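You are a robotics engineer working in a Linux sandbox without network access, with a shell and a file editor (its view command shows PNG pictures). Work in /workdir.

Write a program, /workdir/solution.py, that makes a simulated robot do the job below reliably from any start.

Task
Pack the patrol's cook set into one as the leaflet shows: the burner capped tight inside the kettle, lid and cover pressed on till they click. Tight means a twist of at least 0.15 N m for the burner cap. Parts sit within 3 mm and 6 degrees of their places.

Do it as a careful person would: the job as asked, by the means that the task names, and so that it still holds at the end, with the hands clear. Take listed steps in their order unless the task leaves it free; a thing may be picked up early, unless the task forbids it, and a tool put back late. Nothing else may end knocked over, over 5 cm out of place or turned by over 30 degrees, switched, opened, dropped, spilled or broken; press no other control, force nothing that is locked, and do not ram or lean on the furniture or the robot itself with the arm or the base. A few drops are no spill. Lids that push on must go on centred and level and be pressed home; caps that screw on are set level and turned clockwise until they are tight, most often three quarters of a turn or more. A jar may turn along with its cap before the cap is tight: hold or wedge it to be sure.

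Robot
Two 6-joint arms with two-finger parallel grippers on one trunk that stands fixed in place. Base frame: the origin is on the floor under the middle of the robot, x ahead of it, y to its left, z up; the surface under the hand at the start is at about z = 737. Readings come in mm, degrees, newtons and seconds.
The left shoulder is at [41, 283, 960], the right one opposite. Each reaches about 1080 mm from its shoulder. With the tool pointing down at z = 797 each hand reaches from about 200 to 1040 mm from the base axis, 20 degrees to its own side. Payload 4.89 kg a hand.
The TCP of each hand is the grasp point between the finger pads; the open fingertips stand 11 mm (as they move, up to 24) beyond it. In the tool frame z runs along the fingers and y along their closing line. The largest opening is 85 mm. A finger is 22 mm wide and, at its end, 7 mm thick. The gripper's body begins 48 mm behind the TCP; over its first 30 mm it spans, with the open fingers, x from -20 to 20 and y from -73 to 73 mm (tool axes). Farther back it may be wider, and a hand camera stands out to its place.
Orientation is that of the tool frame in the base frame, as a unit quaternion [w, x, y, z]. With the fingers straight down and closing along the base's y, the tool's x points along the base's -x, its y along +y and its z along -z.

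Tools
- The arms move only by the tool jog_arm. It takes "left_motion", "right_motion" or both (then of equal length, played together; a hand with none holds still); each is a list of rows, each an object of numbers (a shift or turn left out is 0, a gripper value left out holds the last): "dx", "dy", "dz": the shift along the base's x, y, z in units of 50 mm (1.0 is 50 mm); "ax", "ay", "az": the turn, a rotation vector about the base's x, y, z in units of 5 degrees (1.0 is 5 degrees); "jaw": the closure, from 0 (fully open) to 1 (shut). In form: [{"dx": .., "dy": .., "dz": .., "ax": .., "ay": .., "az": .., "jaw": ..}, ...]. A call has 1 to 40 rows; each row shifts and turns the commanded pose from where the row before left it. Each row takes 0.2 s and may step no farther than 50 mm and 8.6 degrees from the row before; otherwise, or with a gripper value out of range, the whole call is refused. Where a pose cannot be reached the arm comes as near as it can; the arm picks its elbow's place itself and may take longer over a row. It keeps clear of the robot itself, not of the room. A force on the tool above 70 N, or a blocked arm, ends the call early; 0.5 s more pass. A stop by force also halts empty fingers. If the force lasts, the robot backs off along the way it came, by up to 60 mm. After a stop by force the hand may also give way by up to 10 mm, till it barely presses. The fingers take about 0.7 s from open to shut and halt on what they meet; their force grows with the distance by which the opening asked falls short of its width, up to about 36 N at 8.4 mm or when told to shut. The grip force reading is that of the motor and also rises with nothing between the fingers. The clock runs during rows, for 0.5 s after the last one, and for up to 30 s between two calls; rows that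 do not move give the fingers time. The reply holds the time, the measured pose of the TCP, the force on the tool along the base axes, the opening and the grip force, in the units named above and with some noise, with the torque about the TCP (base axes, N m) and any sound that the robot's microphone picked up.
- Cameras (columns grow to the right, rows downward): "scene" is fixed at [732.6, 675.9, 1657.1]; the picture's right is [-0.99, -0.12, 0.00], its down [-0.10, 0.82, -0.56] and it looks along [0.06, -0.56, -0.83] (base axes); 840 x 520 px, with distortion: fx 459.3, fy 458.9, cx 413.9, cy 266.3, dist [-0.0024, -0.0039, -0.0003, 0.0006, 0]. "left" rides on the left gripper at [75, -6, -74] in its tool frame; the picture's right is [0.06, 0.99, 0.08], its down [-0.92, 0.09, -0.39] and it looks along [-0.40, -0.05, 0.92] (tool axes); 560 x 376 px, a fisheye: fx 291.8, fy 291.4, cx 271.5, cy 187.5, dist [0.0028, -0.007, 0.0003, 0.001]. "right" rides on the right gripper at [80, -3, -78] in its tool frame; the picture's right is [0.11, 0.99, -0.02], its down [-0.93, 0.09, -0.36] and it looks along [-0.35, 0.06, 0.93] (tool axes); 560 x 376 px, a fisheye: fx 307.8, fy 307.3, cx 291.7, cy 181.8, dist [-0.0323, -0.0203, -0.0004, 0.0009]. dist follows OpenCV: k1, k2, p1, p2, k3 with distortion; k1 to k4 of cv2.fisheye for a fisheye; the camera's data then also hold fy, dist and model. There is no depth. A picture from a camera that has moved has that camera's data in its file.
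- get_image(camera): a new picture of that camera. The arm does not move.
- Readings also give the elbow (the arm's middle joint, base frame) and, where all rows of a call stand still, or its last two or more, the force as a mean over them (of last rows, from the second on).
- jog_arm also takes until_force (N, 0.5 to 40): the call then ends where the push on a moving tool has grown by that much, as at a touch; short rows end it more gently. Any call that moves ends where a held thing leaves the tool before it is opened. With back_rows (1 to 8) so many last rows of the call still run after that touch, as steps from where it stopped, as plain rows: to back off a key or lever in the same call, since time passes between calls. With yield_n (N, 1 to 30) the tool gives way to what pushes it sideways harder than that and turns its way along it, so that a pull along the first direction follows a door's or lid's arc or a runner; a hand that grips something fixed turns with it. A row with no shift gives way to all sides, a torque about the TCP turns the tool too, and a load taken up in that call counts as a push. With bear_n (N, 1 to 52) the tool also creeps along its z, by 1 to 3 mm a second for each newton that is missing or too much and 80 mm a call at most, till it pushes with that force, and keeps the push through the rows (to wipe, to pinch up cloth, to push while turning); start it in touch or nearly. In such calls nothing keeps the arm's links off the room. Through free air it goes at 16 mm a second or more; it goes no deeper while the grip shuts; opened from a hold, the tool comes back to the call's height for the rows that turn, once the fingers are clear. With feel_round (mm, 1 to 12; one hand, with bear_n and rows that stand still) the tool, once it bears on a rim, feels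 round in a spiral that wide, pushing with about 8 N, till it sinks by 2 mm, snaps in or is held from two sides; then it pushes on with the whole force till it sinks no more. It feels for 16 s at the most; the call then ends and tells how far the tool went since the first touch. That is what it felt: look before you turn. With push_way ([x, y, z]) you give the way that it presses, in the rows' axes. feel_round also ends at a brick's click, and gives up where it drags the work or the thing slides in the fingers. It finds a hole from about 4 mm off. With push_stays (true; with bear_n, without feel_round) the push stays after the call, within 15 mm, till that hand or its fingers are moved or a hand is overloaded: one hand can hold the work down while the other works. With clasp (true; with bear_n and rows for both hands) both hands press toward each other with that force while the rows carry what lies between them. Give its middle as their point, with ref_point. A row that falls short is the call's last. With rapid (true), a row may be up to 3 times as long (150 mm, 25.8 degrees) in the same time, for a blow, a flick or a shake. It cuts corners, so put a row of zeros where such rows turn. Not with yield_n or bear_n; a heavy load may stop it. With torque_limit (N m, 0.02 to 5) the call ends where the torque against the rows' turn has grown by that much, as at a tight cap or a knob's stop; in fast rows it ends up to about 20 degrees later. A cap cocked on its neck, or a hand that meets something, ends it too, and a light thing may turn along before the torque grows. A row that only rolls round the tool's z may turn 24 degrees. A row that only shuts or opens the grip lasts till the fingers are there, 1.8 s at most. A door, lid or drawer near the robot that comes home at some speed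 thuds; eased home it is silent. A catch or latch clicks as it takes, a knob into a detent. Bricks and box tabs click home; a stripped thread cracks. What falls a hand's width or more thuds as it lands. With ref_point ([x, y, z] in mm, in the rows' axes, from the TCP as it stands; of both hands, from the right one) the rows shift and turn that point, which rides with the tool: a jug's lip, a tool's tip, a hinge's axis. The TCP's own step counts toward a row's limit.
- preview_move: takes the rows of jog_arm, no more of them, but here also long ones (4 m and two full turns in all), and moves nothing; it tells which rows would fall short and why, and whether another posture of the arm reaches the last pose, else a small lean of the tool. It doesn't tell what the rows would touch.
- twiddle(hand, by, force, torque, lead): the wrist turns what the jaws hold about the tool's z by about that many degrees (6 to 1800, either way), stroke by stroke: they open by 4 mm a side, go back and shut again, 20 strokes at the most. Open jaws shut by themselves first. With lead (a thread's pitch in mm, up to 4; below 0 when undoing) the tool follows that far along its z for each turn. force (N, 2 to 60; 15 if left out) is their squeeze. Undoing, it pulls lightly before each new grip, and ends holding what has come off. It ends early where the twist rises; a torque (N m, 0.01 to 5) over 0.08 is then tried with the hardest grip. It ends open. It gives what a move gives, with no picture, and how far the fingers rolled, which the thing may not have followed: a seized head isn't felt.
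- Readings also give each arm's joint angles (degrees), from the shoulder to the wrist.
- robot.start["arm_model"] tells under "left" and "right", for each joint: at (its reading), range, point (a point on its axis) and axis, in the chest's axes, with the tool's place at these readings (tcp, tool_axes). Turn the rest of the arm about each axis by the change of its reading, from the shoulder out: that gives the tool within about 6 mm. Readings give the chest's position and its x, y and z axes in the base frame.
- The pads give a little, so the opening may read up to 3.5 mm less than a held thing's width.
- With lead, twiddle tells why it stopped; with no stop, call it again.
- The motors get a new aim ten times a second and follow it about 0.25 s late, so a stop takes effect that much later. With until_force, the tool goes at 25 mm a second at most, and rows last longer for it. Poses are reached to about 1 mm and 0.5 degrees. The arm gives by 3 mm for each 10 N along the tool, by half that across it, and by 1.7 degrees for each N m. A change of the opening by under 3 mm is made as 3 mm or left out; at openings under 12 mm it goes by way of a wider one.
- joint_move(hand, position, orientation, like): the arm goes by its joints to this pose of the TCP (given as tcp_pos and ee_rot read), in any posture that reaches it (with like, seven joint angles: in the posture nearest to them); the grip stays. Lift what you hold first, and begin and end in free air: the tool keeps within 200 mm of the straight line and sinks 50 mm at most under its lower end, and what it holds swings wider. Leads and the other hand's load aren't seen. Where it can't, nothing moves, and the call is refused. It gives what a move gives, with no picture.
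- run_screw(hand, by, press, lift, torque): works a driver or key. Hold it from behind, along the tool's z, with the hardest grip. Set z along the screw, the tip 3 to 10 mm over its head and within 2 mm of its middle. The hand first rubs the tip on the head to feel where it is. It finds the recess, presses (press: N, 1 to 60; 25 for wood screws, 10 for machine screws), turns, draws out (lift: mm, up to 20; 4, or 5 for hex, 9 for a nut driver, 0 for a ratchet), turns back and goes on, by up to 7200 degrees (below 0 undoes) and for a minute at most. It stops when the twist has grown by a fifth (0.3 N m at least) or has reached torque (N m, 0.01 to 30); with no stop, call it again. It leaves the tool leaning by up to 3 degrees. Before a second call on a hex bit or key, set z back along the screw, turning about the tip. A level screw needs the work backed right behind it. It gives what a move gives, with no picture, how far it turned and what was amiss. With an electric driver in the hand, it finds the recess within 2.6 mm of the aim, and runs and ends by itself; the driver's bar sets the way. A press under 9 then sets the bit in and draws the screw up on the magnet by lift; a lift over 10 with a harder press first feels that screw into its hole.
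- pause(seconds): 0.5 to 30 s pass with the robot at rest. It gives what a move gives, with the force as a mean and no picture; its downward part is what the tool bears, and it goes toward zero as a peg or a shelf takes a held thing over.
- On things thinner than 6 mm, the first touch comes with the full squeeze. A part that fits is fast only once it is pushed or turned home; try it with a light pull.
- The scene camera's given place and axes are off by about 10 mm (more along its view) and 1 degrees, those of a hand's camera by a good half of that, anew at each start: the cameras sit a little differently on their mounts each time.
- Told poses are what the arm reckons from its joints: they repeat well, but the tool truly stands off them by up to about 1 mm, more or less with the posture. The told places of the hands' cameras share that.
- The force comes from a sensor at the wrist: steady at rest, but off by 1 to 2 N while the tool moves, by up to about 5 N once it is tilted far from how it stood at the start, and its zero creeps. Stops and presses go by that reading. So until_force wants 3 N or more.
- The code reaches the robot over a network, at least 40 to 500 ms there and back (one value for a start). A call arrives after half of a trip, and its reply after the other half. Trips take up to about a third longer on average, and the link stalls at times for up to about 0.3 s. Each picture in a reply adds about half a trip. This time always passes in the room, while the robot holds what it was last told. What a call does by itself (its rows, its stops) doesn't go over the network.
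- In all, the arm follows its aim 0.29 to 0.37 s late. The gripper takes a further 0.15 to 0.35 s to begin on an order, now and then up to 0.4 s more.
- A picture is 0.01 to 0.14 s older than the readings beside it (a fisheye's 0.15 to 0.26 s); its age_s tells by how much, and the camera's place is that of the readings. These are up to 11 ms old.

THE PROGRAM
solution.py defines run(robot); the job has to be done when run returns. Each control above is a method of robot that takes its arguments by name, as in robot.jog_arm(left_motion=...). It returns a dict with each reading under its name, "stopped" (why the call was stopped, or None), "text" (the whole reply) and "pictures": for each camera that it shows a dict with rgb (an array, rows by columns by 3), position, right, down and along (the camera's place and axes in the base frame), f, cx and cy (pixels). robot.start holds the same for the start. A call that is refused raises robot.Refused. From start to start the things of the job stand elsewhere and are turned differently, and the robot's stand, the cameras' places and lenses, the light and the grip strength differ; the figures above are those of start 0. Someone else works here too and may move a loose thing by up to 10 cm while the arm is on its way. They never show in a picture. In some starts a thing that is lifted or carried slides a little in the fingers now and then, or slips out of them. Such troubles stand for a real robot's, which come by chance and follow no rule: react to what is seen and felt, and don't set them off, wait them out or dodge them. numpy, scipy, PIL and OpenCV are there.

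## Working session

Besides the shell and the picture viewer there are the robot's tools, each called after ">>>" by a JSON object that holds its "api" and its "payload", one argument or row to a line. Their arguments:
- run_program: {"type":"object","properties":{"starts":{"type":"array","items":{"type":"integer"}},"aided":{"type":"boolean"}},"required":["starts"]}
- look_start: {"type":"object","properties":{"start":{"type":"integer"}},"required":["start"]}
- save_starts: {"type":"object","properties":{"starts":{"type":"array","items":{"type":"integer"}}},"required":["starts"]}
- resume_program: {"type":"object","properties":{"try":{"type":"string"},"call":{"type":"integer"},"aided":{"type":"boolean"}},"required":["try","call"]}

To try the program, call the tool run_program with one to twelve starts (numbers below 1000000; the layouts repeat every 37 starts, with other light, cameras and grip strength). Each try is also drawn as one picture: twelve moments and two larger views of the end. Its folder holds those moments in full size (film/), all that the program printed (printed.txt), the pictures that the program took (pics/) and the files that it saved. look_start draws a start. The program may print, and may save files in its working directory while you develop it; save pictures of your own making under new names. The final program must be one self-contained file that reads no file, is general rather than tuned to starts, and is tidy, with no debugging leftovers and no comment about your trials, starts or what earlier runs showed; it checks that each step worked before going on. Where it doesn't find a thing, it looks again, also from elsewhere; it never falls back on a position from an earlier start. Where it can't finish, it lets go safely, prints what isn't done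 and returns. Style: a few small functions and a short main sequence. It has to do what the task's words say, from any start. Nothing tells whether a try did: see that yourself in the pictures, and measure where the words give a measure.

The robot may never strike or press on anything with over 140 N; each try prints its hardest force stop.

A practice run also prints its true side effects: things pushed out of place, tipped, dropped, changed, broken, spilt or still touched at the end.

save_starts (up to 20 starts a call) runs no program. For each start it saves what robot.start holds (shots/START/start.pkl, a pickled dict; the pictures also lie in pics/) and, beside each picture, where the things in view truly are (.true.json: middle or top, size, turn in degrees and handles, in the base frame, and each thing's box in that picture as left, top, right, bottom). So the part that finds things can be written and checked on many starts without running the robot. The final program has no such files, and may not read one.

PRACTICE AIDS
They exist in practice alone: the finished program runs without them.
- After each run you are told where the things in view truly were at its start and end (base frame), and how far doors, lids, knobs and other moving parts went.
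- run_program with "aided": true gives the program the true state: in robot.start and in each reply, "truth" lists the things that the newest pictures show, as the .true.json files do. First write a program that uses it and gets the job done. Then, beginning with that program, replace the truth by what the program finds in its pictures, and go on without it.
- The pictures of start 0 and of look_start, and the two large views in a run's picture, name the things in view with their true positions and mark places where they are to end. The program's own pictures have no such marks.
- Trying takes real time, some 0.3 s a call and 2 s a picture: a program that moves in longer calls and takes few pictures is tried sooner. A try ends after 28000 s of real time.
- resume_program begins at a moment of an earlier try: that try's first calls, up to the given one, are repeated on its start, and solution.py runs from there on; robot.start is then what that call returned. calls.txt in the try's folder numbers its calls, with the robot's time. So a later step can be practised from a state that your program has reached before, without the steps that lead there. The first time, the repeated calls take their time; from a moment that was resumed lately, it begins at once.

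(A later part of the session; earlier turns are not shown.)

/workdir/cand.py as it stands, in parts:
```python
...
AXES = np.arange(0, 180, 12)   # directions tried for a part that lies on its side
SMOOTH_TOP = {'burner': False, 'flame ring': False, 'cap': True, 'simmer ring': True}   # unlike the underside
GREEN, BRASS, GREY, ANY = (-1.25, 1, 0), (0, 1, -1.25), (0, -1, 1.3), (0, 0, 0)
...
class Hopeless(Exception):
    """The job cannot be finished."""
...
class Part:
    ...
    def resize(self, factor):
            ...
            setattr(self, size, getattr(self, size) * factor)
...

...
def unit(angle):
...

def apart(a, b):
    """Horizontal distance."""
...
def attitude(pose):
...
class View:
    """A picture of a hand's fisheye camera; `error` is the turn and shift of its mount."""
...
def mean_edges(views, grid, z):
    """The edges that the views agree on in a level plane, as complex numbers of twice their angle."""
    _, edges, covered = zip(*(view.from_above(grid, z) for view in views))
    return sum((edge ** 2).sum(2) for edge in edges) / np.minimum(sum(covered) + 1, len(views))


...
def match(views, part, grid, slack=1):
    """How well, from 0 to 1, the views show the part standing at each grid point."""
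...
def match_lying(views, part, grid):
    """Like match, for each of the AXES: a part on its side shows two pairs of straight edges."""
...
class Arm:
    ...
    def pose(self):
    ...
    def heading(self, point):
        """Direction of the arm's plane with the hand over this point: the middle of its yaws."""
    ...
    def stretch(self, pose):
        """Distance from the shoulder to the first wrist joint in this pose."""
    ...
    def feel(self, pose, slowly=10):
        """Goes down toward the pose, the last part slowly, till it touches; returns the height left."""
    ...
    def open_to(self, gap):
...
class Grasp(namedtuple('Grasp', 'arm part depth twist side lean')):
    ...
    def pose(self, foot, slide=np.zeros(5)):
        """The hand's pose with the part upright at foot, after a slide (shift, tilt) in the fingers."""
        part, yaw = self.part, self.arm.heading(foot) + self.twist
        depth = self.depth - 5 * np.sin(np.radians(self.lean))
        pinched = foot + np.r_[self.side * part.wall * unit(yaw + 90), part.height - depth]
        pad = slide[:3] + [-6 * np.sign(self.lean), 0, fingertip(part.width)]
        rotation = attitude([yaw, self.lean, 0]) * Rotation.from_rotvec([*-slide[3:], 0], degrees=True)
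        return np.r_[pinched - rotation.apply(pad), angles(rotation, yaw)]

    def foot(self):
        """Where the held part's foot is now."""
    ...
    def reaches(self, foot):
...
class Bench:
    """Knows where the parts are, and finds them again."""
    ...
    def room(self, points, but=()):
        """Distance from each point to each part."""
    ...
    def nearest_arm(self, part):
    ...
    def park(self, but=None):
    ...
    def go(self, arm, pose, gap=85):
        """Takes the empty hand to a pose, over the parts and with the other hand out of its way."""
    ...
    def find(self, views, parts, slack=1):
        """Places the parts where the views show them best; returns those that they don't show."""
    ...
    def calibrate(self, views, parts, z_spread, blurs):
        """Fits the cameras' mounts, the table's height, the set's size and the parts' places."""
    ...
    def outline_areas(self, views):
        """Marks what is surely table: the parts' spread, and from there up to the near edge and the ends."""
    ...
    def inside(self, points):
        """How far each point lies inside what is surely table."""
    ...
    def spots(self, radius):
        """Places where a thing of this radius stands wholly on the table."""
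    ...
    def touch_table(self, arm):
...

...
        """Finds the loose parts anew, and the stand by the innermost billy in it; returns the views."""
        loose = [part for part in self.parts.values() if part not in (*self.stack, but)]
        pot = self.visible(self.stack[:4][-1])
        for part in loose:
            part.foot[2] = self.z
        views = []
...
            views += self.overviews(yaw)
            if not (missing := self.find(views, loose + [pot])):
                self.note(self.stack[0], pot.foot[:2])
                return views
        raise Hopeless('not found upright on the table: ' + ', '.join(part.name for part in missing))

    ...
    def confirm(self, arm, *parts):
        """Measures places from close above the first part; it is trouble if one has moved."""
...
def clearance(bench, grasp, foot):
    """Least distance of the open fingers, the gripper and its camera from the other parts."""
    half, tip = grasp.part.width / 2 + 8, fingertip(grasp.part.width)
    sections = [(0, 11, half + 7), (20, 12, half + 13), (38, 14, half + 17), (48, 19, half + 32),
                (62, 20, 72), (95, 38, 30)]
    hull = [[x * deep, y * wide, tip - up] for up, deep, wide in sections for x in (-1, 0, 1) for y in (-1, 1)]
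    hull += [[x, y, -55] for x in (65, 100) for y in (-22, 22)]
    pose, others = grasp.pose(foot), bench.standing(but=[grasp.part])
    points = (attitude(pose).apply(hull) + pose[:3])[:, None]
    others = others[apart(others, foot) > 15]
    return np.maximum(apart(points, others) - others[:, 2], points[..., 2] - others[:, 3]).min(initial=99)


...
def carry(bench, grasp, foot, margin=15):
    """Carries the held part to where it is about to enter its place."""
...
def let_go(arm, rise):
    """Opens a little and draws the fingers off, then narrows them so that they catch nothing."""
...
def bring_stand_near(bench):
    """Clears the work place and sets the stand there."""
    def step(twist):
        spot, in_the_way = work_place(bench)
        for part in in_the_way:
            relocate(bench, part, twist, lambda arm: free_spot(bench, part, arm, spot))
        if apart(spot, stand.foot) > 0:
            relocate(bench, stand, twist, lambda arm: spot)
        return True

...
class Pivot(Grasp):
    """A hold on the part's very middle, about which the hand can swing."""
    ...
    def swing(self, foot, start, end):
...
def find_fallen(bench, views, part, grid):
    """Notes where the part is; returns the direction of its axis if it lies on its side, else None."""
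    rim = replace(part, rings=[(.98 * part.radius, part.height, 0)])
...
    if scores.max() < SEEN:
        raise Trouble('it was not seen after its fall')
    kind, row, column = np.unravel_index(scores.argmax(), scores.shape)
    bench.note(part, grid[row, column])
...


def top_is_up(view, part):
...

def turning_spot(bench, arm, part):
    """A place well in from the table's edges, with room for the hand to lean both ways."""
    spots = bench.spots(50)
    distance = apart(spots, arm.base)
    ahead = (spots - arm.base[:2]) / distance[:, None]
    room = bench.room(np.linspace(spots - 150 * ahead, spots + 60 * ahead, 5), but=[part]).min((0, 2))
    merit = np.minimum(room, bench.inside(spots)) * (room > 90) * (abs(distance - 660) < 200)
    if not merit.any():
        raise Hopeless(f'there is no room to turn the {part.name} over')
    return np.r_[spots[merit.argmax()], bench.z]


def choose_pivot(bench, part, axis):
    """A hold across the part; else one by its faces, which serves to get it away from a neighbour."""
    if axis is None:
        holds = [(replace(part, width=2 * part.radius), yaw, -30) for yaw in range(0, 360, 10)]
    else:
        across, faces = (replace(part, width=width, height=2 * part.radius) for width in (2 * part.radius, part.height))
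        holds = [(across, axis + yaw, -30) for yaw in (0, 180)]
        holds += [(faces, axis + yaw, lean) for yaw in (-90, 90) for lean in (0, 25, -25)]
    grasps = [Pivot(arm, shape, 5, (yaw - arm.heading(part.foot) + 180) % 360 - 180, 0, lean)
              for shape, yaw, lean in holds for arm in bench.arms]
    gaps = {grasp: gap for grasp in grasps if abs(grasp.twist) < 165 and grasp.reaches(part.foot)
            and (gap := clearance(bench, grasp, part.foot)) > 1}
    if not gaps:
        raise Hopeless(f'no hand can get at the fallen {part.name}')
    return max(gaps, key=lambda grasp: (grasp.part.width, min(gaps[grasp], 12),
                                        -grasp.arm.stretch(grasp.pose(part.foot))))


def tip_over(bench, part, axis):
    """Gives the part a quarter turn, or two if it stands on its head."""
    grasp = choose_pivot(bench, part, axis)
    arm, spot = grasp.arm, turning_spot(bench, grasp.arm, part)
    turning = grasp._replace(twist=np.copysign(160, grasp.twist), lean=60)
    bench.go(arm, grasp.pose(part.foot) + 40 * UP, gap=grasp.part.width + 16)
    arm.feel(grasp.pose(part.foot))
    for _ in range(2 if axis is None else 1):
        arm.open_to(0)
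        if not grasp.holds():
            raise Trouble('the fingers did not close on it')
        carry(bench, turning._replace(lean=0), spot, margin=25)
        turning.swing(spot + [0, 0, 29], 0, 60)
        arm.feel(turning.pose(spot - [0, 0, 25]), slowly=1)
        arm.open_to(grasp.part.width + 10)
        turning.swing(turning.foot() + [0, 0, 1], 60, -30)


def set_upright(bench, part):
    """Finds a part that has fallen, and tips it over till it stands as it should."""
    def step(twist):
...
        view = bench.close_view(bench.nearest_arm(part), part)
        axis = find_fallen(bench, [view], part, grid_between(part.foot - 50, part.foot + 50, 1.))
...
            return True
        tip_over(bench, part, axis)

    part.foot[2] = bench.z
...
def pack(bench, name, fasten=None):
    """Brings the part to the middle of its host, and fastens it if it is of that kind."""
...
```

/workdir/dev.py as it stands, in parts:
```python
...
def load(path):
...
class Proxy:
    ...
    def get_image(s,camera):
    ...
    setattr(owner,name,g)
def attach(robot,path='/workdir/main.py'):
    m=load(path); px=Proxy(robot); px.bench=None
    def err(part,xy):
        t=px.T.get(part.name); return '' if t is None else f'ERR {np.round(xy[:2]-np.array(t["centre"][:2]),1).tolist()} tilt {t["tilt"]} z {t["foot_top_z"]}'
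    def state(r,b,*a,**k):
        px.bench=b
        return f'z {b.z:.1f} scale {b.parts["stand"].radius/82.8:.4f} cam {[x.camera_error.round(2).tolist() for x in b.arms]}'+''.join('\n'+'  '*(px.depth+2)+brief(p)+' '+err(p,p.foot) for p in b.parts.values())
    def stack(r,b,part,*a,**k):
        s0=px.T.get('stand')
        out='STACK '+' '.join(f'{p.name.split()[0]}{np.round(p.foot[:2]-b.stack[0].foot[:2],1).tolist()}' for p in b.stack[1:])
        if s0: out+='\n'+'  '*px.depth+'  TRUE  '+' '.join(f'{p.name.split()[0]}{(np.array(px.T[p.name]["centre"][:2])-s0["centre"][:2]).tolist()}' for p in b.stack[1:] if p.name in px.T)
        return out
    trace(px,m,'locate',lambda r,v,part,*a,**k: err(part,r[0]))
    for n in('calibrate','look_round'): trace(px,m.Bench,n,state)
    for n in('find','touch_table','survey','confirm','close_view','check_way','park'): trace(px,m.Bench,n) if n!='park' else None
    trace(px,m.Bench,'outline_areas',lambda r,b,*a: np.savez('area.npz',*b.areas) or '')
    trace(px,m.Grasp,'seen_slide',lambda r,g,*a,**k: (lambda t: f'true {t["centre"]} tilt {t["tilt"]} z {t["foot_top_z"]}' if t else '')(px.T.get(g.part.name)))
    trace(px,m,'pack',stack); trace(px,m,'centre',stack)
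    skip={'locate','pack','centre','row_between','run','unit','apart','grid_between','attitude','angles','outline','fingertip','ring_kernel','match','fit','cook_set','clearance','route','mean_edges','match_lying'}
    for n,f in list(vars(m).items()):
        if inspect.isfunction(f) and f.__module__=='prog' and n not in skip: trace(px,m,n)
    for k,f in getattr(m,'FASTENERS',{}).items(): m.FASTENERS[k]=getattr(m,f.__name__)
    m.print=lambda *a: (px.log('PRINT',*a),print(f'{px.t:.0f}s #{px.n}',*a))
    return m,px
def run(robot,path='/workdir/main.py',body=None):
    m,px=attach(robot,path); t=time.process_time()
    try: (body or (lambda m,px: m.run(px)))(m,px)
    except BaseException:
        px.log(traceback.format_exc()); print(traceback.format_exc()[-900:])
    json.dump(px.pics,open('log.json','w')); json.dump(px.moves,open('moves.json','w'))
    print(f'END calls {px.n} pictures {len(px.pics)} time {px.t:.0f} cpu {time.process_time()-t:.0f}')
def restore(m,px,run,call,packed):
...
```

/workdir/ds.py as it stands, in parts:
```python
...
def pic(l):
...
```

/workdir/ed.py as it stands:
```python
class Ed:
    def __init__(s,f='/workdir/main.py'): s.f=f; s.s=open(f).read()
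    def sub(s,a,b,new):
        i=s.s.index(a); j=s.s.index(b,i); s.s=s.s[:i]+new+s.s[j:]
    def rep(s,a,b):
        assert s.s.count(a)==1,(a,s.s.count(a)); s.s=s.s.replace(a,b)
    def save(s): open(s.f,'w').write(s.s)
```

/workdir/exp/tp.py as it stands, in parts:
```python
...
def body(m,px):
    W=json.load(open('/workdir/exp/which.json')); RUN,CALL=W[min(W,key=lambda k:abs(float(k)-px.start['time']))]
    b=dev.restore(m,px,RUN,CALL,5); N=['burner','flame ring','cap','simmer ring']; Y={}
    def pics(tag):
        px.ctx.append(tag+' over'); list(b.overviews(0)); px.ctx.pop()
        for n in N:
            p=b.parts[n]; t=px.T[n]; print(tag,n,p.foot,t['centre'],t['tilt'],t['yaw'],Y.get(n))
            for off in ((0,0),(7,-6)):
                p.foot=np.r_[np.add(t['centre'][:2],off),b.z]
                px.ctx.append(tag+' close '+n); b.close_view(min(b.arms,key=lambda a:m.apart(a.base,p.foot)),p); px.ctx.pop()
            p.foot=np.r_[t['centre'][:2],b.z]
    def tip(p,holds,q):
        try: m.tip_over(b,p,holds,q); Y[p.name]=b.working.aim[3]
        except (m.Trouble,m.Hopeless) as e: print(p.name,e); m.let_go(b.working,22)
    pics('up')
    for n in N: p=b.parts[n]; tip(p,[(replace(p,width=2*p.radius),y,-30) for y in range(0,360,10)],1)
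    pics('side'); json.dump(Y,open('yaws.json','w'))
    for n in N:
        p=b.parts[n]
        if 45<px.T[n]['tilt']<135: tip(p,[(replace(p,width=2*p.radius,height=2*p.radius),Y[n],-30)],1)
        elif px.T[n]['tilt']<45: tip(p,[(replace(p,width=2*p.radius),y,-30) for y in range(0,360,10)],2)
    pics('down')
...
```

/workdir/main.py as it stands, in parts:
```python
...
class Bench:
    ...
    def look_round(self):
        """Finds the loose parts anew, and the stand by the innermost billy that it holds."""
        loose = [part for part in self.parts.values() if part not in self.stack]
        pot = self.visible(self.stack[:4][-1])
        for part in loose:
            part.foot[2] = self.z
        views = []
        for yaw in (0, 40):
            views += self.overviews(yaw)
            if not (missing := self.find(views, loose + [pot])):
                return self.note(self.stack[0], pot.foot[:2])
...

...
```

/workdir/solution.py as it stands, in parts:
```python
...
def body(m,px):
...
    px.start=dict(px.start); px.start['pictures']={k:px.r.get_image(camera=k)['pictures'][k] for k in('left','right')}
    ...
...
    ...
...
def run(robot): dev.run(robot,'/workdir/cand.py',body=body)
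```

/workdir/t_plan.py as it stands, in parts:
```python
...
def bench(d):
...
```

```bash
cd /workdir && python3 - <<'E'
from ed import Ed
e=Ed('/workdir/cand.py')
e.rep("(sum(covered) + 1 - 1 / len(views) + 1e-9)","np.minimum(sum(covered) + 1, len(views))")
e.rep('''    scores = np.array([*match_lying(views, part, grid), .75 * match(views, rim, grid)])
    scores *= (bench.room(grid, but=[part]).min(-1) > 5) & (bench.inside(grid) > -20)
''','''    toppled = [*match_lying(views, part, grid), .75 * match(views, rim, grid)] * (bench.inside(grid) > -5)
    scores = [*toppled, match(views, part, grid)] * (bench.room(grid, but=[part]).min(-1) > 5)
''')
e.rep("return [*AXES, None][kind]","return AXES[kind] if kind < len(AXES) else None")
e.rep("def look_round(self, but=None):","def look_round(self, but=None, first_yaw=0):")
e.rep("for yaw in (0, 40):","for yaw in (first_yaw, 40):")
e.rep('''    def step(_):
        find_fallen(bench, bench.look_round(but=part), part, bench.GRID)
''','''    def step(twist):
        find_fallen(bench, bench.look_round(but=part, first_yaw=twist / 2), part, bench.GRID)
''')
e.rep('''        return axis is None and top_is_up(view, part) or tip_over(bench, part, axis)
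''','''        if axis is None and top_is_up(view, part):
            return True
        tip_over(bench, part, axis)
''')
e.save()
E
cat > exp/hc.py <<'E'
import sys
sys.path.insert(0,'/workdir')
import dev
def run(robot): dev.run(robot,'/workdir/cand.py')
E
cat > exp/r167.py <<'E'
import sys,glob,os
sys.path.insert(0,'/workdir')
import dev, numpy as np
from ds import pic
def body(m,px):
    F=sorted((f for f in glob.glob('/workdir/runs/035_start167/pics/*.png') if not os.path.basename(f).startswith('000_')),key=lambda f:int(os.path.basename(f).split('_')[0]))
    px.start=dict(px.start); px.start['pictures']={k:px.r.get_image(camera=k)['pictures'][k] for k in('left','right')}
    b=m.Bench(px); V=lambda f: m.View(pic(f),b.arms['right' in os.path.basename(f)].camera_error)
    views=[V(f) for f in F[:12]]; P=b.parts; parts=list(P.values()); dis=[P[n] for n in('stand','cover','lid','simmer ring','flame ring')]
    b.find(views,dis,slack=4); b.calibrate(views,dis,10,(8,8,6,6,4,4,3,2,2)); b.find(views,parts); b.outline_areas(views)
    b.z=b.touch_table(b.arms[0])
    b.calibrate(views+[V(f) for f in F[12:22]],parts,.01,(10,8,6,4,3,2,2,1.5,1.5,1,1))
    for p in parts[1:5]: p.foot=parts[0].foot+[0,0,p.seat]; b.stack.append(p)
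    m.set_upright(b,P['burner']); m.pack(b,'burner'); b.park()
def run(robot): dev.run(robot,'/workdir/cand.py',body=body)
E
sed -i "s/'cook_set','clearance','route'}/'cook_set','clearance','route','mean_edges','match_lying'}/; s/if n=='Grasp':/if n in('Grasp','Pivot'):/" dev.py
cp exp/r167.py solution.py
```

```text
(no output)
```

>>> {"api": "resume_program", "payload": {
  "try": "035_start167",
  "call": 198
}}

```text
start 167: the program ran to its end; ended at 690 s after 104 calls; force stops 0; side effects: none; picture: runs/043_start167/film.png
truly, at the start (base frame, mm): cooker stand middle [734.0, 3.0, 763.0], turned -79.0 degrees; large billy middle [814.0, -194.0, 765.0], turned -104.0 degrees; medium billy middle [764.0, -451.0, 767.0], turned 137.0 degrees; small billy middle [616.0, -281.0, 769.0], turned 75.0 degrees; camp kettle middle [599.0, 221.0, 769.0], turned 98.0 degrees; spirit burner middle [566.0, 15.0, 751.0], turned 94.0 degrees; flame ring middle [515.0, 377.0, 747.0], turned 92.0 degrees; simmer ring middle [586.0, 435.0, 745.0], turned -78.0 degrees; burner cap middle [576.0, 336.0, 748.0], turned -84.0 degrees; camp kettle lid middle [712.0, 411.0, 750.0], turned 19.0 degrees; cooker cover middle [792.0, 209.0, 776.0], turned -89.0 degrees
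truly, at the end (base frame, mm): cooker stand middle [734.0, 3.0, 763.0], turned -79.0 degrees; large billy middle [735.0, 4.0, 768.0], turned -90.0 degrees; medium billy middle [735.0, 4.0, 774.0], turned 172.0 degrees; small billy middle [734.0, 4.0, 780.0], turned 97.0 degrees; camp kettle middle [734.0, 4.0, 784.0], turned 83.0 degrees; spirit burner middle [735.0, 4.0, 770.0], turned -166.0 degrees; flame ring middle [515.0, 377.0, 747.0], turned 92.0 degrees; simmer ring middle [586.0, 435.0, 745.0], turned -78.0 degrees; burner cap middle [576.0, 336.0, 748.0], turned -84.0 degrees; camp kettle lid middle [712.0, 411.0, 750.0], turned 19.0 degrees; cooker cover middle [792.0, 209.0, 776.0], turned -89.0 degrees
END calls 102 pictures 33 time 690 cpu 70
```

```bash
cd /workdir && cp exp/main_v6.py solution.py; d=$(ls -d runs/* | tail -1); echo $d; awk '/> set_upright/{p=1} p' $d/trace.txt | grep -v "picture\|^ *<[a-z]\|> find(\|< find \|carry" | awk '/> look_round/{s=1} !s{print} /< look_round/{s=0}' | cut -c1-180 | head -60
```

```text
runs/043_start167
> set_upright(<burner [565.8, 15.3, 738.8]>)
  > persist(<burner [565.8, 15.3, 738.8]>)
    > find_fallen([], <burner [565.8, 15.3, 738.8]>, arr(348, 664, 2))
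    < find_fallen  
    > close_view(right, <burner [562.5, -30.0, 738.8]>)
      #29 528.9s R 18 [150.9, 453.1, -231.9, -0.1, 0.0, 25.8] [85.0]  -> [641.1, 3.2, 852.0] F [-0.3, 0.5, 0.1] Tz 0.02 gap 85.2  
    < close_view  
    > find_fallen([], <burner [562.5, -30.0, 738.8]>, arr(100, 100, 2))
    < find_fallen  
    > top_is_up(<burner [564.5, -29.0, 738.8]>)
    < top_is_up False 
    > tip_over(<burner [564.5, -29.0, 738.8]>, None)
      > choose_pivot(<burner [564.5, -29.0, 738.8]>, None)
      < choose_pivot Grasp(right,<burner [564.5, -29.0, 738.8]>,5,14.23,0,-30) 
      > turning_spot(right, <burner [564.5, -29.0, 738.8]>)
      < turning_spot [705.0, -267.5, 738.8] 
      #31 532.4s R 11 [-82.4, -37.0, -47.1, 16.3, -25.2, 14.2] [64.4]  -> [559.4, -33.9, 804.8] F [0.1, 0.5, 1.4] Tz 0.04 gap 64.4  
      #32 537.3s R 21 [-0.4, -0.0, -40.0, -0.1, -0.0, 0.0]  {'until_force': 3.5} -> [559.3, -34.0, 765.5] F [0.2, 0.8, 1.3] Tz 0.03 gap 64.4  
      #33 539.4s R 4 [0, 0, 0, 0, 0, 0] [0.0]  -> [559.3, -34.0, 765.5] F [0.2, 0.8, 1.2] Tz 0.01 gap 47.6  
        #34 545.1s R 25 [146.1, -233.5, 30.7, -19.3, 22.9, 121.8]   -> [704.9, -267.3, 795.5] F [-0.3, 0.6, -1.2] Tz 0.01 gap 47.6  
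      #35 548.8s R 15 [-12.7, 4.1, -7.5, -18.8, -57.0, -0.0]   -> [692.5, -263.1, 787.8] F [0.5, 1.4, 0.6] Tz -0.15 gap 47.6  
      #36 551.6s R 22 [-0.1, -0.1, -53.8, -0.0, 0.2, -0.2]  {'until_force': 3.5} -> [692.4, -263.6, 768.2] F [0.3, 1.4, 2.4] Tz -0.12 gap 47.6 STOP stopped in row 11 (right hand): 
      #37 553.5s R 4 [0, 0, 0, 0, 0, 0] [58.4]  -> [692.4, -263.6, 768.2] F [0.3, 1.5, 1.1] Tz -0.16 gap 58.8  
      #38 557.2s R 15 [20.2, -6.5, 6.7, 28.2, 85.8, -0.4]   -> [712.9, -269.5, 774.9] F [1.0, 0.3, 0.0] Tz 0.04 gap 58.8  
      #39 559.3s R 4 [0, 0, 0, 0, 0, 0] [0.0]  -> [712.9, -269.5, 774.9] F [0.8, 0.7, 0.2] Tz 0.08 gap 47.6  
        #40 562.1s R 10 [-7.7, 2.3, 20.9, -9.3, -28.6, 0.0]   -> [705.4, -267.4, 795.1] F [-0.2, 0.4, -1.4] Tz 0.01 gap 47.6  
      #41 565.8s R 15 [-12.9, 4.1, -7.3, -18.6, -57.1, 0.1]   -> [692.3, -263.9, 787.9] F [0.9, 1.4, 0.2] Tz -0.19 gap 47.6  
      #42 569.3s R 22 [-0.0, 0.3, -53.9, 0.0, 0.0, -0.1]  {'until_force': 3.5} -> [692.5, -263.6, 759.1] F [-0.2, 1.3, 2.0] Tz -0.13 gap 47.6 STOP stopped in row 15 (right hand): t
      #43 571.2s R 4 [0, 0, 0, 0, 0, 0] [58.4]  -> [692.5, -263.6, 759.1] F [0.2, 1.0, 1.1] Tz -0.1 gap 58.8  
      #44 574.9s R 15 [20.1, -6.6, 6.7, 28.1, 85.5, -0.1]   -> [712.6, -269.8, 765.3] F [0.6, 0.5, 0.2] Tz 0.04 gap 58.8  
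    < tip_over  
    > find_fallen([], <burner [564.5, -29.0, 738.8]>, arr(348, 664, 2))
    < find_fallen  
    > close_view(right, <burner [705.0, -265.0, 738.8]>)
      #71 638.2s R 15 [299.9, 183.7, -231.7, -0.1, -0.1, 21.9] [85.0]  -> [790.0, -266.4, 851.4] F [0.5, 0.7, 0.4] Tz -0.01 gap 85.2  
    < close_view  
    > find_fallen([], <burner [705.0, -265.0, 738.8]>, arr(100, 100, 2))
    < find_fallen  
    > top_is_up(<burner [705.0, -267.0, 738.8]>)
    < top_is_up True 
  < persist  
< set_upright  
> pack(burner)
  > persist(<burner [705.0, -267.0, 738.8]>)
    > sits_home(<burner [705.0, -267.0, 738.8]>)
    < sits_home False 
    > choose_grasp([left,right], <burner [705.0, -267.0, 738.8]>, 7.06, 0)
    < choose_grasp Grasp(right,<burner [705.0, -267.0, 738.8]>,7.06,0,-1,0) 
    > check_way(right, [705.0, -267.0, 738.8], [735.0, 5.0, 754.33])
      #73 641.6s R 12 [-150.0, 135.5, 232.2, 0.1, -0.1, -1.9] [85.0]  -> [640.5, -131.2, 1083.6] F [-0.3, 0.2, 0.0] Tz 0.02 gap 85.2  
      > locate(<burner [705.0, -267.0, 738.8]>, 8)
      < locate [[704.52, -266.68],0.31] 
      > locate(<cover [792.5, 210.0, 738.8]>, 8)
      < locate [[792.62, 209.68],0.45] 
    < check_way  
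    > confirm(right, <kettle [735.0, 5.0, 754.3]>)
      > close_view(right, <kettle [735.0, 5.0, 754.3]>)
        #75 644.9s R 12 [157.7, 111.7, -206.0, 1.7, 11.5, -17.3] [85.0]  -> [797.4, -19.4, 878.1] F [0.2, 0.1, 0.0] Tz 0.02 gap 85.2  
      < close_view  
      > locate(<kettle [735.0, 5.0, 754.3]>, 8)
```

View /workdir/runs/043_start167/film.png

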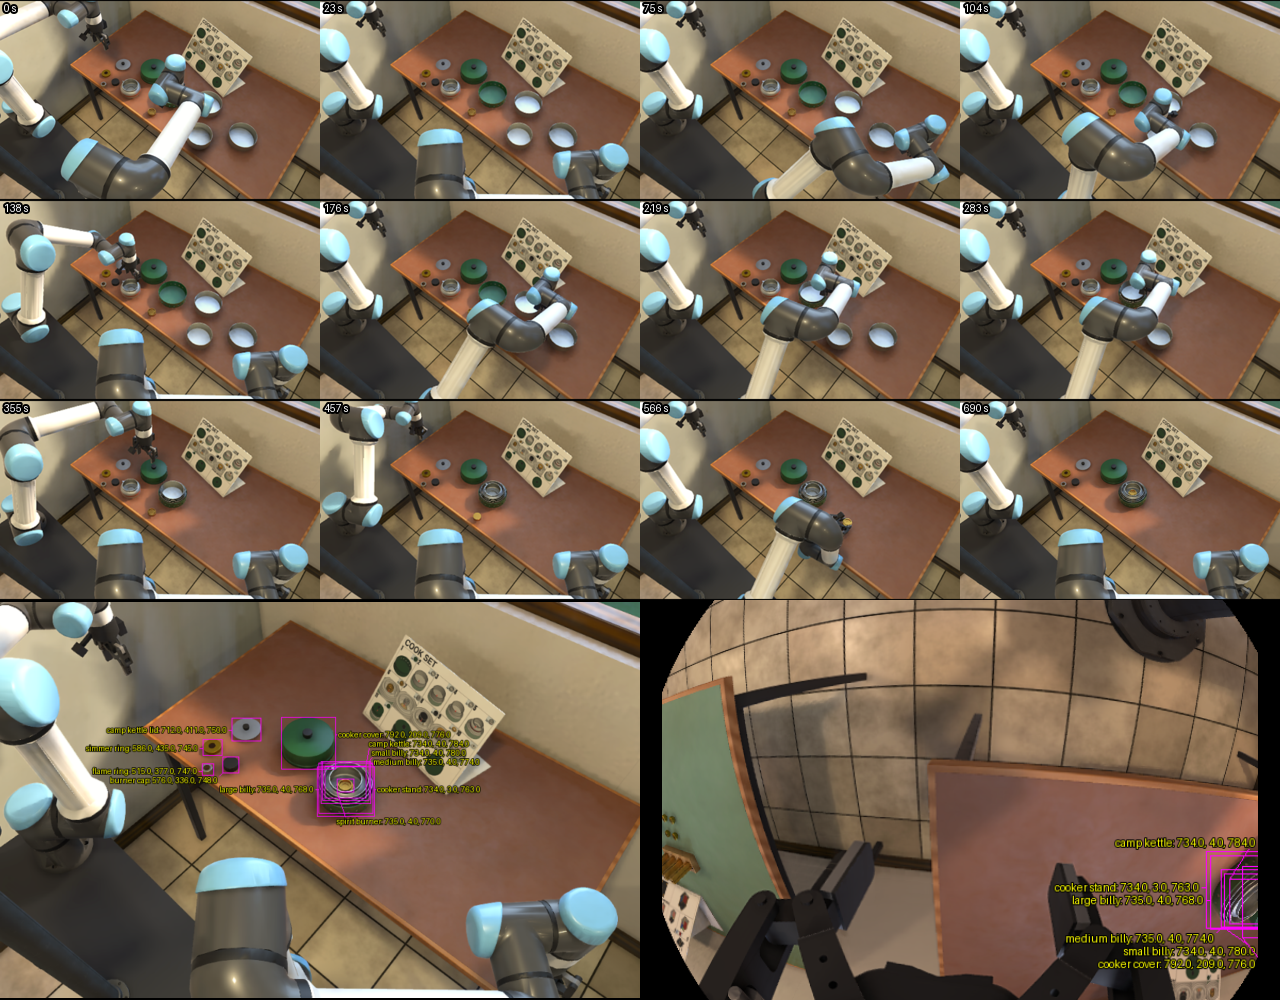

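```bash
cd /workdir && cat > exp/st.py <<'E'
import sys
sys.path.insert(0,'/workdir')
import dev, numpy as np, json
from dataclasses import replace
SEED=0
def body(m,px):
    W=json.load(open('/workdir/exp/which.json')); RUN,CALL=W[min(W,key=lambda k:abs(float(k)-px.start['time']))]
    b=dev.restore(m,px,RUN,CALL,5); rng=np.random.default_rng(CALL+SEED); b.look_round()
    for n in('burner','flame ring','cap','simmer ring'):
        p=b.parts[n]
        try:
            b.confirm(b.nearest_arm(p),p)
            g=m.choose_pivot(b,p,None); arm=g.arm; spot=m.turning_spot(b,arm,p); t=g._replace(twist=np.copysign(160,g.twist),lean=60)
            b.go(arm,g.pose(p.foot)+40*m.UP,gap=g.part.width+16); arm.feel(g.pose(p.foot)); arm.open_to(0)
            m.carry(b,t._replace(lean=0),spot,margin=25); t.swing(spot+[0,0,29],0,60); arm.feel(t.pose(spot-[0,0,25]),slowly=1); arm.open_to(g.part.width+10); t.swing(t.foot()+[0,0,1],60,0); p.foot=spot
            if n!='simmer ring':
                t=t._replace(part=replace(p,width=2*p.radius,height=2*p.radius),lean=0); S=b.spots(35); r=b.room(S,but=[p]).min(1)-p.radius
                S=S[(r>0)&(r<35)&(m.apart(S,arm.base)<840)]
                while True:
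                    s=np.r_[S[rng.integers(len(S))],b.z]; u=t._replace(twist=rng.uniform(-150,150))
                    if m.clearance(b,u,s)>0 and u.reaches(s+[0,0,90]): break
                arm.open_to(0); m.carry(b,u,s); arm.feel(u.pose(s)-6*m.UP); m.let_go(arm,40); p.foot=s
                print(n,'laid at',s,'axis %.0f'%(arm.aim[3]%180),'gap %.0f'%(b.room(s,but=[p]).min()-p.radius))
        except (m.Trouble,m.Hopeless) as e: print(n,'SETUP',e); m.let_go(b.working,22)
        n0=px.n
        try: m.set_upright(b,p); t=px.T[n]; print('  ->',n,'upright at',p.foot,'true',t['centre'],t['tilt'],'calls',px.n-n0,'stand',px.T['stand']['centre'],'cover',px.T['cover']['centre'],'lid',px.T['lid']['centre'])
        except (m.Trouble,m.Hopeless) as e: print('  ->',n,'FAILED',e); m.let_go(b.working,22); break
    b.park()
def run(robot): dev.run(robot,'/workdir/cand.py',body=body)
E
cp exp/st.py solution.py
```

```text
(no output)
```

>>> {"api": "resume_program", "payload": {
  "try": "030_start149",
  "call": 222,
  "aided": true
}}

```text
start 149: the program ran to its end; ended at 1898 s after 565 calls; force stops 0; side effects: none; picture: runs/044_start149/film.png
truly, at the start (base frame, mm): cooker stand middle [825.0, -261.0, 761.0], turned 163.0 degrees; large billy middle [668.0, -42.0, 763.0], turned -96.0 degrees; medium billy middle [797.0, -441.0, 765.0], turned 174.0 degrees; small billy middle [573.0, -434.0, 767.0], turned -69.0 degrees; camp kettle middle [651.0, -672.0, 767.0], turned -1.0 degrees; spirit burner middle [607.0, 191.0, 749.0], turned 55.0 degrees; flame ring middle [655.0, -197.0, 746.0], turned 63.0 degrees; simmer ring middle [746.0, 135.0, 744.0], turned -59.0 degrees; burner cap middle [879.0, -138.0, 747.0], turned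 -121.0 degrees; camp kettle lid middle [926.0, 213.0, 748.0], turned 75.0 degrees; cooker cover middle [841.0, 2.0, 774.0], turned -109.0 degrees
truly, at the end (base frame, mm): cooker stand middle [593.0, -211.0, 761.0], turned 167.0 degrees; large billy middle [595.0, -208.0, 767.0], turned -109.0 degrees; medium billy middle [597.0, -206.0, 772.0], turned -169.0 degrees; small billy middle [598.0, -204.0, 778.0], turned -46.0 degrees; camp kettle middle [597.0, -206.0, 782.0], turned 41.0 degrees; spirit burner middle [623.0, -494.0, 749.0], turned 101.0 degrees; flame ring middle [534.0, -597.0, 746.0], turned 33.0 degrees; simmer ring middle [743.0, 336.0, 744.0], turned -44.0 degrees; burner cap middle [578.0, -382.0, 747.0], turned 39.0 degrees; camp kettle lid middle [926.0, 213.0, 748.0], turned 75.0 degrees; cooker cover middle [841.0, 2.0, 774.0], turned -109.0 degrees
burner laid at [712.5 -20.  737.1] axis 37 gap 20
  -> burner upright at [ 622.5 -492.5  737.1] true [623.0, -494.0, 749.0] 0 calls 105 stand [579.0, -223.0, 761.0] cover [841.0, 2.0, 774.0] lid [926.0, 213.0, 748.0]
flame ring SETUP out of reach
957s #191 flame ring: out of reach; trying again
  -> flame ring upright at [ 534.  -597.   737.1] true [534.0, -597.0, 746.0] 0 calls 105 stand [579.0, -223.0, 761.0] cover [841.0, 2.0, 774.0] lid [926.0, 213.0, 748.0]
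cap SETUP stopped in row 14 (right hand): the arm was blocked (forearm on something outside); the commanded pose is now the measured one
1252s #306 cap: stopped in row 14 (right hand): the arm was blocked (forearm on something outside); the commanded pose is now the measured one; trying again
1347s #342 cap: stopped in row 14 (right hand): the arm was blocked (forearm on something outside); the commanded pose is now the measured one; trying again
1438s #378 cap: stopped in row 14 (right hand): the arm was blocked (forearm on something outside); the commanded pose is now the measured one; trying again
1530s #414 cap: stopped in row 14 (right hand): the arm was blocked (forearm on something outside); the commanded pose is now the measured one; trying again
  -> cap upright at [ 577.5 -381.5  737.1] true [578.0, -382.0, 747.0] 0 calls 214 stand [593.0, -211.0, 761.0] cover [841.0, 2.0, 774.0] lid [926.0, 213.0, 748.0]
  -> simmer ring upright at [742.  340.5 737.1] true [743.0, 336.0, 744.0] 0 calls 64 stand [593.0, -211.0, 761.0] cover [841.0, 2.0, 774.0] lid [926.0, 213.0, 748.0]
END calls 563 pictures 198 time 1898 cpu 220
```

>>> {"api": "resume_program", "payload": {
  "try": "030_start133",
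  "call": 221,
  "aided": true
}}

```text
start 133: the program ran to its end; ended at 1428 s after 392 calls; force stops 0; side effects: none; picture: runs/045_start133/film.png
truly, at the start (base frame, mm): cooker stand middle [823.0, 118.0, 769.0], turned 12.0 degrees; large billy middle [926.0, -139.0, 771.0], turned -69.0 degrees; medium billy middle [777.0, -297.0, 773.0], turned 124.0 degrees; small billy middle [717.0, -121.0, 775.0], turned 77.0 degrees; camp kettle middle [783.0, 349.0, 775.0], turned 165.0 degrees; spirit burner middle [550.0, 345.0, 757.0], turned 23.0 degrees; flame ring middle [499.0, 442.0, 754.0], turned 35.0 degrees; simmer ring middle [624.0, 376.0, 752.0], turned -68.0 degrees; burner cap middle [658.0, 63.0, 755.0], turned 166.0 degrees; camp kettle lid middle [686.0, 535.0, 756.0], turned -23.0 degrees; cooker cover middle [619.0, 218.0, 782.0], turned 104.0 degrees
truly, at the end (base frame, mm): cooker stand middle [781.0, 48.0, 769.0], turned 12.0 degrees; large billy middle [781.0, 48.0, 775.0], turned -54.0 degrees; medium billy middle [781.0, 48.0, 781.0], turned 149.0 degrees; small billy middle [781.0, 48.0, 786.0], turned 87.0 degrees; camp kettle middle [781.0, 48.0, 790.0], turned 144.0 degrees; spirit burner middle [534.0, 626.0, 757.0], turned 48.0 degrees; flame ring middle [841.0, -348.0, 754.0], turned 61.0 degrees; simmer ring middle [586.0, 399.0, 752.0], turned -49.0 degrees; burner cap middle [761.0, -189.0, 755.0], turned -151.0 degrees; camp kettle lid middle [686.0, 535.0, 756.0], turned -23.0 degrees; cooker cover middle [620.0, 221.0, 782.0], turned 103.0 degrees
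burner laid at [615.  452.5 745.6] axis 126 gap 26
  -> burner upright at [533.5 626.5 745.6] true [534.0, 626.0, 757.0] 0 calls 106 stand [781.0, 48.0, 769.0] cover [619.0, 218.0, 782.0] lid [686.0, 535.0, 756.0]
flame ring laid at [562.5 415.  745.6] axis 140 gap 28
  -> flame ring upright at [ 841.  -347.5  745.6] true [841.0, -348.0, 754.0] 0 calls 69 stand [781.0, 48.0, 769.0] cover [619.0, 218.0, 782.0] lid [686.0, 535.0, 756.0]
cap SETUP stopped in row 14 (left hand): the arm was blocked (forearm on something outside); the commanded pose is now the measured one
  -> cap upright at [ 761.  -189.   745.6] true [761.0, -189.0, 755.0] 0 calls 69 stand [781.0, 48.0, 769.0] cover [620.0, 221.0, 782.0] lid [686.0, 535.0, 756.0]
  -> simmer ring upright at [585.  399.  745.6] true [586.0, 399.0, 752.0] 0 calls 64 stand [781.0, 48.0, 769.0] cover [620.0, 221.0, 782.0] lid [686.0, 535.0, 756.0]
END calls 390 pictures 133 time 1428 cpu 134
```

>>> {"api": "resume_program", "payload": {
  "try": "027_start142",
  "call": 190,
  "aided": true
}}

```text
start 142: the program ran to its end; ended at 1707 s after 425 calls; force stops 0; side effects: none; picture: runs/046_start142/film.png
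truly, at the start (base frame, mm): cooker stand middle [802.0, 46.0, 767.0], turned -94.0 degrees; large billy middle [676.0, -391.0, 769.0], turned -78.0 degrees; medium billy middle [822.0, -156.0, 771.0], turned 156.0 degrees; small billy middle [610.0, -154.0, 773.0], turned -170.0 degrees; camp kettle middle [590.0, 247.0, 773.0], turned 20.0 degrees; spirit burner middle [557.0, 397.0, 756.0], turned -69.0 degrees; flame ring middle [668.0, 576.0, 752.0], turned -101.0 degrees; simmer ring middle [539.0, 32.0, 751.0], turned -19.0 degrees; burner cap middle [683.0, 15.0, 754.0], turned 35.0 degrees; camp kettle lid middle [810.0, 393.0, 755.0], turned 93.0 degrees; cooker cover middle [755.0, 252.0, 780.0], turned -71.0 degrees
truly, at the end (base frame, mm): cooker stand middle [802.0, 17.0, 767.0], turned -97.0 degrees; large billy middle [802.0, 17.0, 773.0], turned -47.0 degrees; medium billy middle [801.0, 16.0, 778.0], turned 168.0 degrees; small billy middle [800.0, 16.0, 784.0], turned -161.0 degrees; camp kettle middle [802.0, 17.0, 788.0], turned 5.0 degrees; spirit burner middle [587.0, 431.0, 756.0], turned -59.0 degrees; flame ring middle [571.0, 575.0, 752.0], turned -72.0 degrees; simmer ring middle [663.0, -358.0, 751.0], turned 35.0 degrees; burner cap middle [687.0, -223.0, 754.0], turned 32.0 degrees; camp kettle lid middle [810.0, 393.0, 755.0], turned 93.0 degrees; cooker cover middle [755.0, 252.0, 780.0], turned -71.0 degrees
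burner laid at [637.5  62.5 744.1] axis 34 gap 19
  -> burner upright at [587.  430.5 744.1] true [587.0, 431.0, 756.0] 0 calls 64 stand [802.0, 17.0, 767.0] cover [755.0, 252.0, 780.0] lid [810.0, 393.0, 755.0]
flame ring laid at [660.   85.  744.1] axis 129 gap 34
906s #150 flame ring: it was not seen after its fall; trying again
  -> flame ring upright at [571.  574.5 744.1] true [571.0, 575.0, 752.0] 0 calls 95 stand [802.0, 17.0, 767.0] cover [755.0, 252.0, 780.0] lid [810.0, 393.0, 755.0]
cap laid at [615.   40.  744.1] axis 55 gap 25
  -> cap upright at [ 687.5 -222.5  744.1] true [687.0, -223.0, 754.0] 0 calls 108 stand [802.0, 17.0, 767.0] cover [755.0, 252.0, 780.0] lid [810.0, 393.0, 755.0]
  -> simmer ring upright at [ 663.5 -358.5  744.1] true [663.0, -358.0, 751.0] 0 calls 69 stand [802.0, 17.0, 767.0] cover [755.0, 252.0, 780.0] lid [810.0, 393.0, 755.0]
END calls 423 pictures 146 time 1706 cpu 143
```

```bash
cd /workdir && cp exp/main_v6.py solution.py
```

```text
(no output)
```

```bash
cd /workdir && python3 - <<'E'
import pickle,numpy as np,cand as m
class Rb: start=pickle.load(open('shots/0/start.pkl','rb'))
b=m.Bench(Rb); arm=b.arms[0]; p=b.parts['cap']
for spot in([560,400],[700,200],[820,420]):
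  print(spot)
  for tw in(-160,-110,-100,-90,-80,80,90,100,110,160):
    pose=m.Pivot(arm,p,5,tw,0,60).pose(np.r_[spot,740.])
    along=m.attitude(pose).apply([0,0,1]); w=pose[:3]-242*along; n=np.r_[m.unit(arm.heading(w)+90),0]; l=np.cross(along,n); w1=w-100*l/np.linalg.norm(l)
    print('  twist',tw,'wrist',(w-[0,0,740]).round(),'wrist1 height %.0f stretch %.0f j5 %.0f'%(w1[2]-740,arm.stretch(pose),np.degrees(np.arccos(along@n))))
E
```

```text
[560, 400]
  twist -160 wrist [373. 278. 139.] wrist1 height 57 stretch 307 j5 60
  twist -110 wrist [533. 179. 139.] wrist1 height 155 stretch 421 j5 30
  twist -100 wrist [572. 177. 139.] wrist1 height 179 stretch 461 j5 33
  twist -90 wrist [611. 183. 139.] wrist1 height 196 stretch 503 j5 37
  twist -80 wrist [648. 195. 139.] wrist1 height 206 stretch 541 j5 43
  twist 80 wrist [548. 623. 139.] wrist1 height 208 stretch 440 j5 136
  twist 90 wrist [509. 617. 139.] wrist1 height 199 stretch 394 j5 141
  twist 100 wrist [472. 605. 139.] wrist1 height 186 stretch 346 j5 145
  twist 110 wrist [438. 587. 139.] wrist1 height 166 stretch 300 j5 149
  twist 160 wrist [339. 427. 139.] wrist1 height 57 stretch 247 j5 121
[700, 200]
  twist -160 wrist [482. 152. 139.] wrist1 height 55 stretch 457 j5 65
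  twist -110 wrist [597.   2. 139.] wrist1 height 136 stretch 573 j5 30
  twist -100 wrist [632. -13. 139.] wrist1 height 164 stretch 611 j5 31
  twist -90 wrist [670. -21. 139.] wrist1 height 186 stretch 654 j5 35
  twist -80 wrist [709. -23. 139.] wrist1 height 200 stretch 696 j5 39
  twist 80 wrist [768. 413. 139.] wrist1 height 202 stretch 617 j5 140
  twist 90 wrist [730. 421. 139.] wrist1 height 188 stretch 570 j5 145
  twist 100 wrist [691. 423. 139.] wrist1 height 168 stretch 523 j5 149
  twist 110 wrist [652. 418. 139.] wrist1 height 140 stretch 484 j5 150
  twist 160 wrist [502. 303. 139.] wrist1 height 55 stretch 416 j5 115
[820, 420]
  twist -160 wrist [627. 308. 139.] wrist1 height 55 stretch 534 j5 66
  twist -110 wrist [782. 200. 139.] wrist1 height 129 stretch 649 j5 30
  twist -100 wrist [820. 197. 139.] wrist1 height 159 stretch 686 j5 31
  twist -90 wrist [859. 200. 139.] wrist1 height 182 stretch 729 j5 34
  twist -80 wrist [897. 211. 139.] wrist1 height 198 stretch 772 j5 38
  twist 80 wrist [820. 643. 139.] wrist1 height 199 stretch 701 j5 141
  twist 90 wrist [781. 640. 139.] wrist1 height 184 stretch 654 j5 146
  twist 100 wrist [743. 629. 139.] wrist1 height 161 stretch 608 j5 149
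  twist 110 wrist [708. 613. 139.] wrist1 height 132 stretch 570 j5 150
  twist 160 wrist [600. 458. 139.] wrist1 height 55 stretch 498 j5 114
```

```bash
cd /workdir && python3 - <<'E'
from ed import Ed
e=Ed('/workdir/cand.py')
e.sub('def turning_spot(','def choose_pivot(','''def turning_place(bench, grasp, part):
    """The roomiest place to turn the part, and the hold there: leaning sideways keeps the wrist high."""
    def room(place):
        spot, turning = place
        swept = spot[:2] + np.outer(np.linspace(-60, 220, 6), unit(turning.pose(spot)[3]))
        least = min(bench.room(swept, but=[part]).min(), bench.inside(swept).min() + 90, bench.inside(spot[:2]) + 20)
        return least if turning.reaches(spot) and 480 < apart(spot, grasp.arm.base) < 830 else 0

    best = max(((np.r_[spot, bench.z], grasp._replace(twist=twist, lean=60))
                for spot in bench.spots(70)[::3] for twist in (-95, 95)), key=room)
    if room(best) < 90:
        raise Hopeless(f'there is no room to turn the {part.name} over')
    return best


''')
e.rep('''    arm, spot = grasp.arm, turning_spot(bench, grasp.arm, part)
    turning = grasp._replace(twist=np.copysign(160, grasp.twist), lean=60)
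''','''    arm, (spot, turning) = grasp.arm, turning_place(bench, grasp, part)
''')
e.save()
e=Ed('/workdir/exp/st.py')
e.rep("spot=m.turning_spot(b,arm,p); t=g._replace(twist=np.copysign(160,g.twist),lean=60)","spot,t=m.turning_place(b,g,p)")
e.save()
E
cat > t_room.py <<'E'
import glob,json,pickle,numpy as np,cand as m,time
class Rb: start=pickle.load(open('shots/0/start.pkl','rb'))
for d in sorted(glob.glob('runs/02[5-7]_*')+glob.glob('runs/030_*')):
    try: L=[l for l in json.load(open(d+'/log.json')) if l['ctx'] and l['ctx'][0].startswith('pack(burner')]; A=list(np.load(d+'/area.npz').values()); c=L[0]['cal']
    except Exception: continue
    b=m.Bench(Rb); b.z=c['z']; b.areas=A; out=[]
    for n,p in b.parts.items(): p.resize(c['scale']); p.foot=np.array(c['feet'][n])
    p=b.parts['burner']; t=time.time()
    for a in b.arms:
        try: s,g=m.turning_place(b,m.Pivot(a,p,5,0,0,0),p); out.append((s[:2].tolist(),g.twist,round(b.inside(s[:2]))))
        except m.Hopeless: out.append(None)
    print(d[5:],out,round(time.time()-t,1))
E
python3 t_room.py
```

```text
026_start134 [None, ([727.5, -372.5], -95, 157)] 0.9
026_start135 [None, ([735.0, -470.0], -95, 109)] 1.0
026_start136 [([802.5, 422.5], 95, 134), ([765.0, -320.0], -95, 137)] 0.9
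026_start138 [([787.5, 407.5], 95, 118), ([720.0, -492.5], 95, 163)] 1.4
026_start139 [None, None] 1.3
026_start140 [None, ([817.5, -432.5], 95, 153)] 1.2
027_start137 [None, ([877.5, -327.5], -95, 105)] 1.0
027_start141 [None, ([607.5, -582.5], 95, 129)] 1.0
027_start142 [([562.5, 422.5], 95, 102), ([682.5, -252.5], -95, 138)] 1.0
027_start143 [None, ([712.5, -335.0], -95, 167)] 1.2
027_start144 [None, ([660.0, -372.5], -95, 137)] 0.9
027_start145 [None, ([885.0, -365.0], 95, 144)] 1.2
027_start146 [None, ([810.0, -275.0], -95, 152)] 1.1
027_start147 [None, ([697.5, -620.0], 95, 174)] 1.2
030_start120 [None, ([757.5, -372.5], -95, 92)] 0.9
030_start126 [None, ([697.5, -252.5], -95, 128)] 0.9
030_start133 [None, ([832.5, -417.5], 95, 158)] 1.2
030_start141 [None, ([607.5, -582.5], 95, 129)] 1.0
030_start144 [None, ([660.0, -372.5], -95, 137)] 0.9
030_start149 [None, ([712.5, -455.0], -95, 131)] 1.2
```

```bash
cd /workdir && python3 - <<'E'
from ed import Ed
e=Ed('/workdir/cand.py')
e.sub('def turning_place(','def choose_pivot(','''def turning_place(bench, grasp, part):
    """The roomiest place to turn the part, and the hold there: leaning sideways keeps the wrist high."""
    def leeway(place):
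        spot, turning = place
        if not (turning.reaches(spot) and 480 < apart(spot, grasp.arm.base) < 850):
            return 0
        wrist = spot[:2] + 220 * unit(turning.pose(spot)[3])
        return min(bench.room(spot, but=[part]).min() - 60, bench.inside(spot[:2]) - 60, bench.inside(wrist) + 20,
                   *(clearance(bench, turning._replace(lean=lean), spot) for lean in (-30, 60)))

    best = max(((np.r_[spot, bench.z], grasp._replace(twist=twist, lean=60))
                for spot in bench.spots(70)[::3] for twist in (-95, 95)), key=leeway)
    if leeway(best) < 6:
        raise Hopeless(f'there is no room to turn the {part.name} over')
    return best


''')
e.rep("(62, 20, 72), (95, 38, 30)]","(62, 20, 72), (95, 38, 30), (150, 42, 30), (200, 42, 30), (260, 60, 40)]")
e.save()
E
python3 t_room.py
```

```text
026_start134 [([802.5, 355.0], -95, 91), ([735.0, -365.0], -95, 151)] 1.2
026_start135 [([840.0, 430.0], -95, 83), ([742.5, -410.0], -95, 149)] 1.3
026_start136 [([772.5, 535.0], -95, 97), ([765.0, -320.0], -95, 137)] 1.1
026_start138 [([780.0, 512.5], -95, 132), ([720.0, -515.0], 95, 163)] 1.8
026_start139 [([885.0, 250.0], 95, 105), ([697.5, -162.5], 95, 82)] 1.5
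026_start140 [([742.5, 655.0], -95, 89), ([810.0, -267.5], -95, 158)] 1.5
027_start137 [([855.0, 355.0], -95, 87), ([840.0, -417.5], 95, 116)] 1.1
027_start141 [([795.0, 460.0], -95, 92), ([637.5, -410.0], -95, 132)] 1.3
027_start142 [([570.0, 445.0], 95, 112), ([682.5, -230.0], -95, 142)] 1.5
027_start143 [([585.0, 145.0], 95, 89), ([690.0, -342.5], -95, 160)] 1.8
027_start144 [([795.0, 520.0], -95, 97), ([667.5, -365.0], -95, 139)] 1.2
027_start145 [([652.5, 280.0], 95, 95), ([885.0, -342.5], 95, 165)] 1.4
027_start146 [([817.5, 632.5], -95, 88), ([817.5, -267.5], -95, 157)] 1.3
027_start147 [([765.0, 115.0], 95, 77), ([682.5, -642.5], 95, 164)] 1.3
030_start120 [None, ([772.5, -320.0], -95, 101)] 0.9
030_start126 [([577.5, 595.0], -95, 88), ([705.0, -237.5], -95, 130)] 1.3
030_start133 [([525.0, 595.0], -95, 91), ([832.5, -395.0], 95, 163)] 1.4
030_start141 [([795.0, 460.0], -95, 92), ([637.5, -410.0], -95, 132)] 1.3
030_start144 [([787.5, 535.0], -95, 86), ([667.5, -365.0], -95, 139)] 1.2
030_start149 [([727.5, 370.0], -95, 104), ([712.5, -432.5], -95, 144)] 1.5
```

```bash
cd /workdir && cp exp/st.py solution.py
```

```text
(no output)
```

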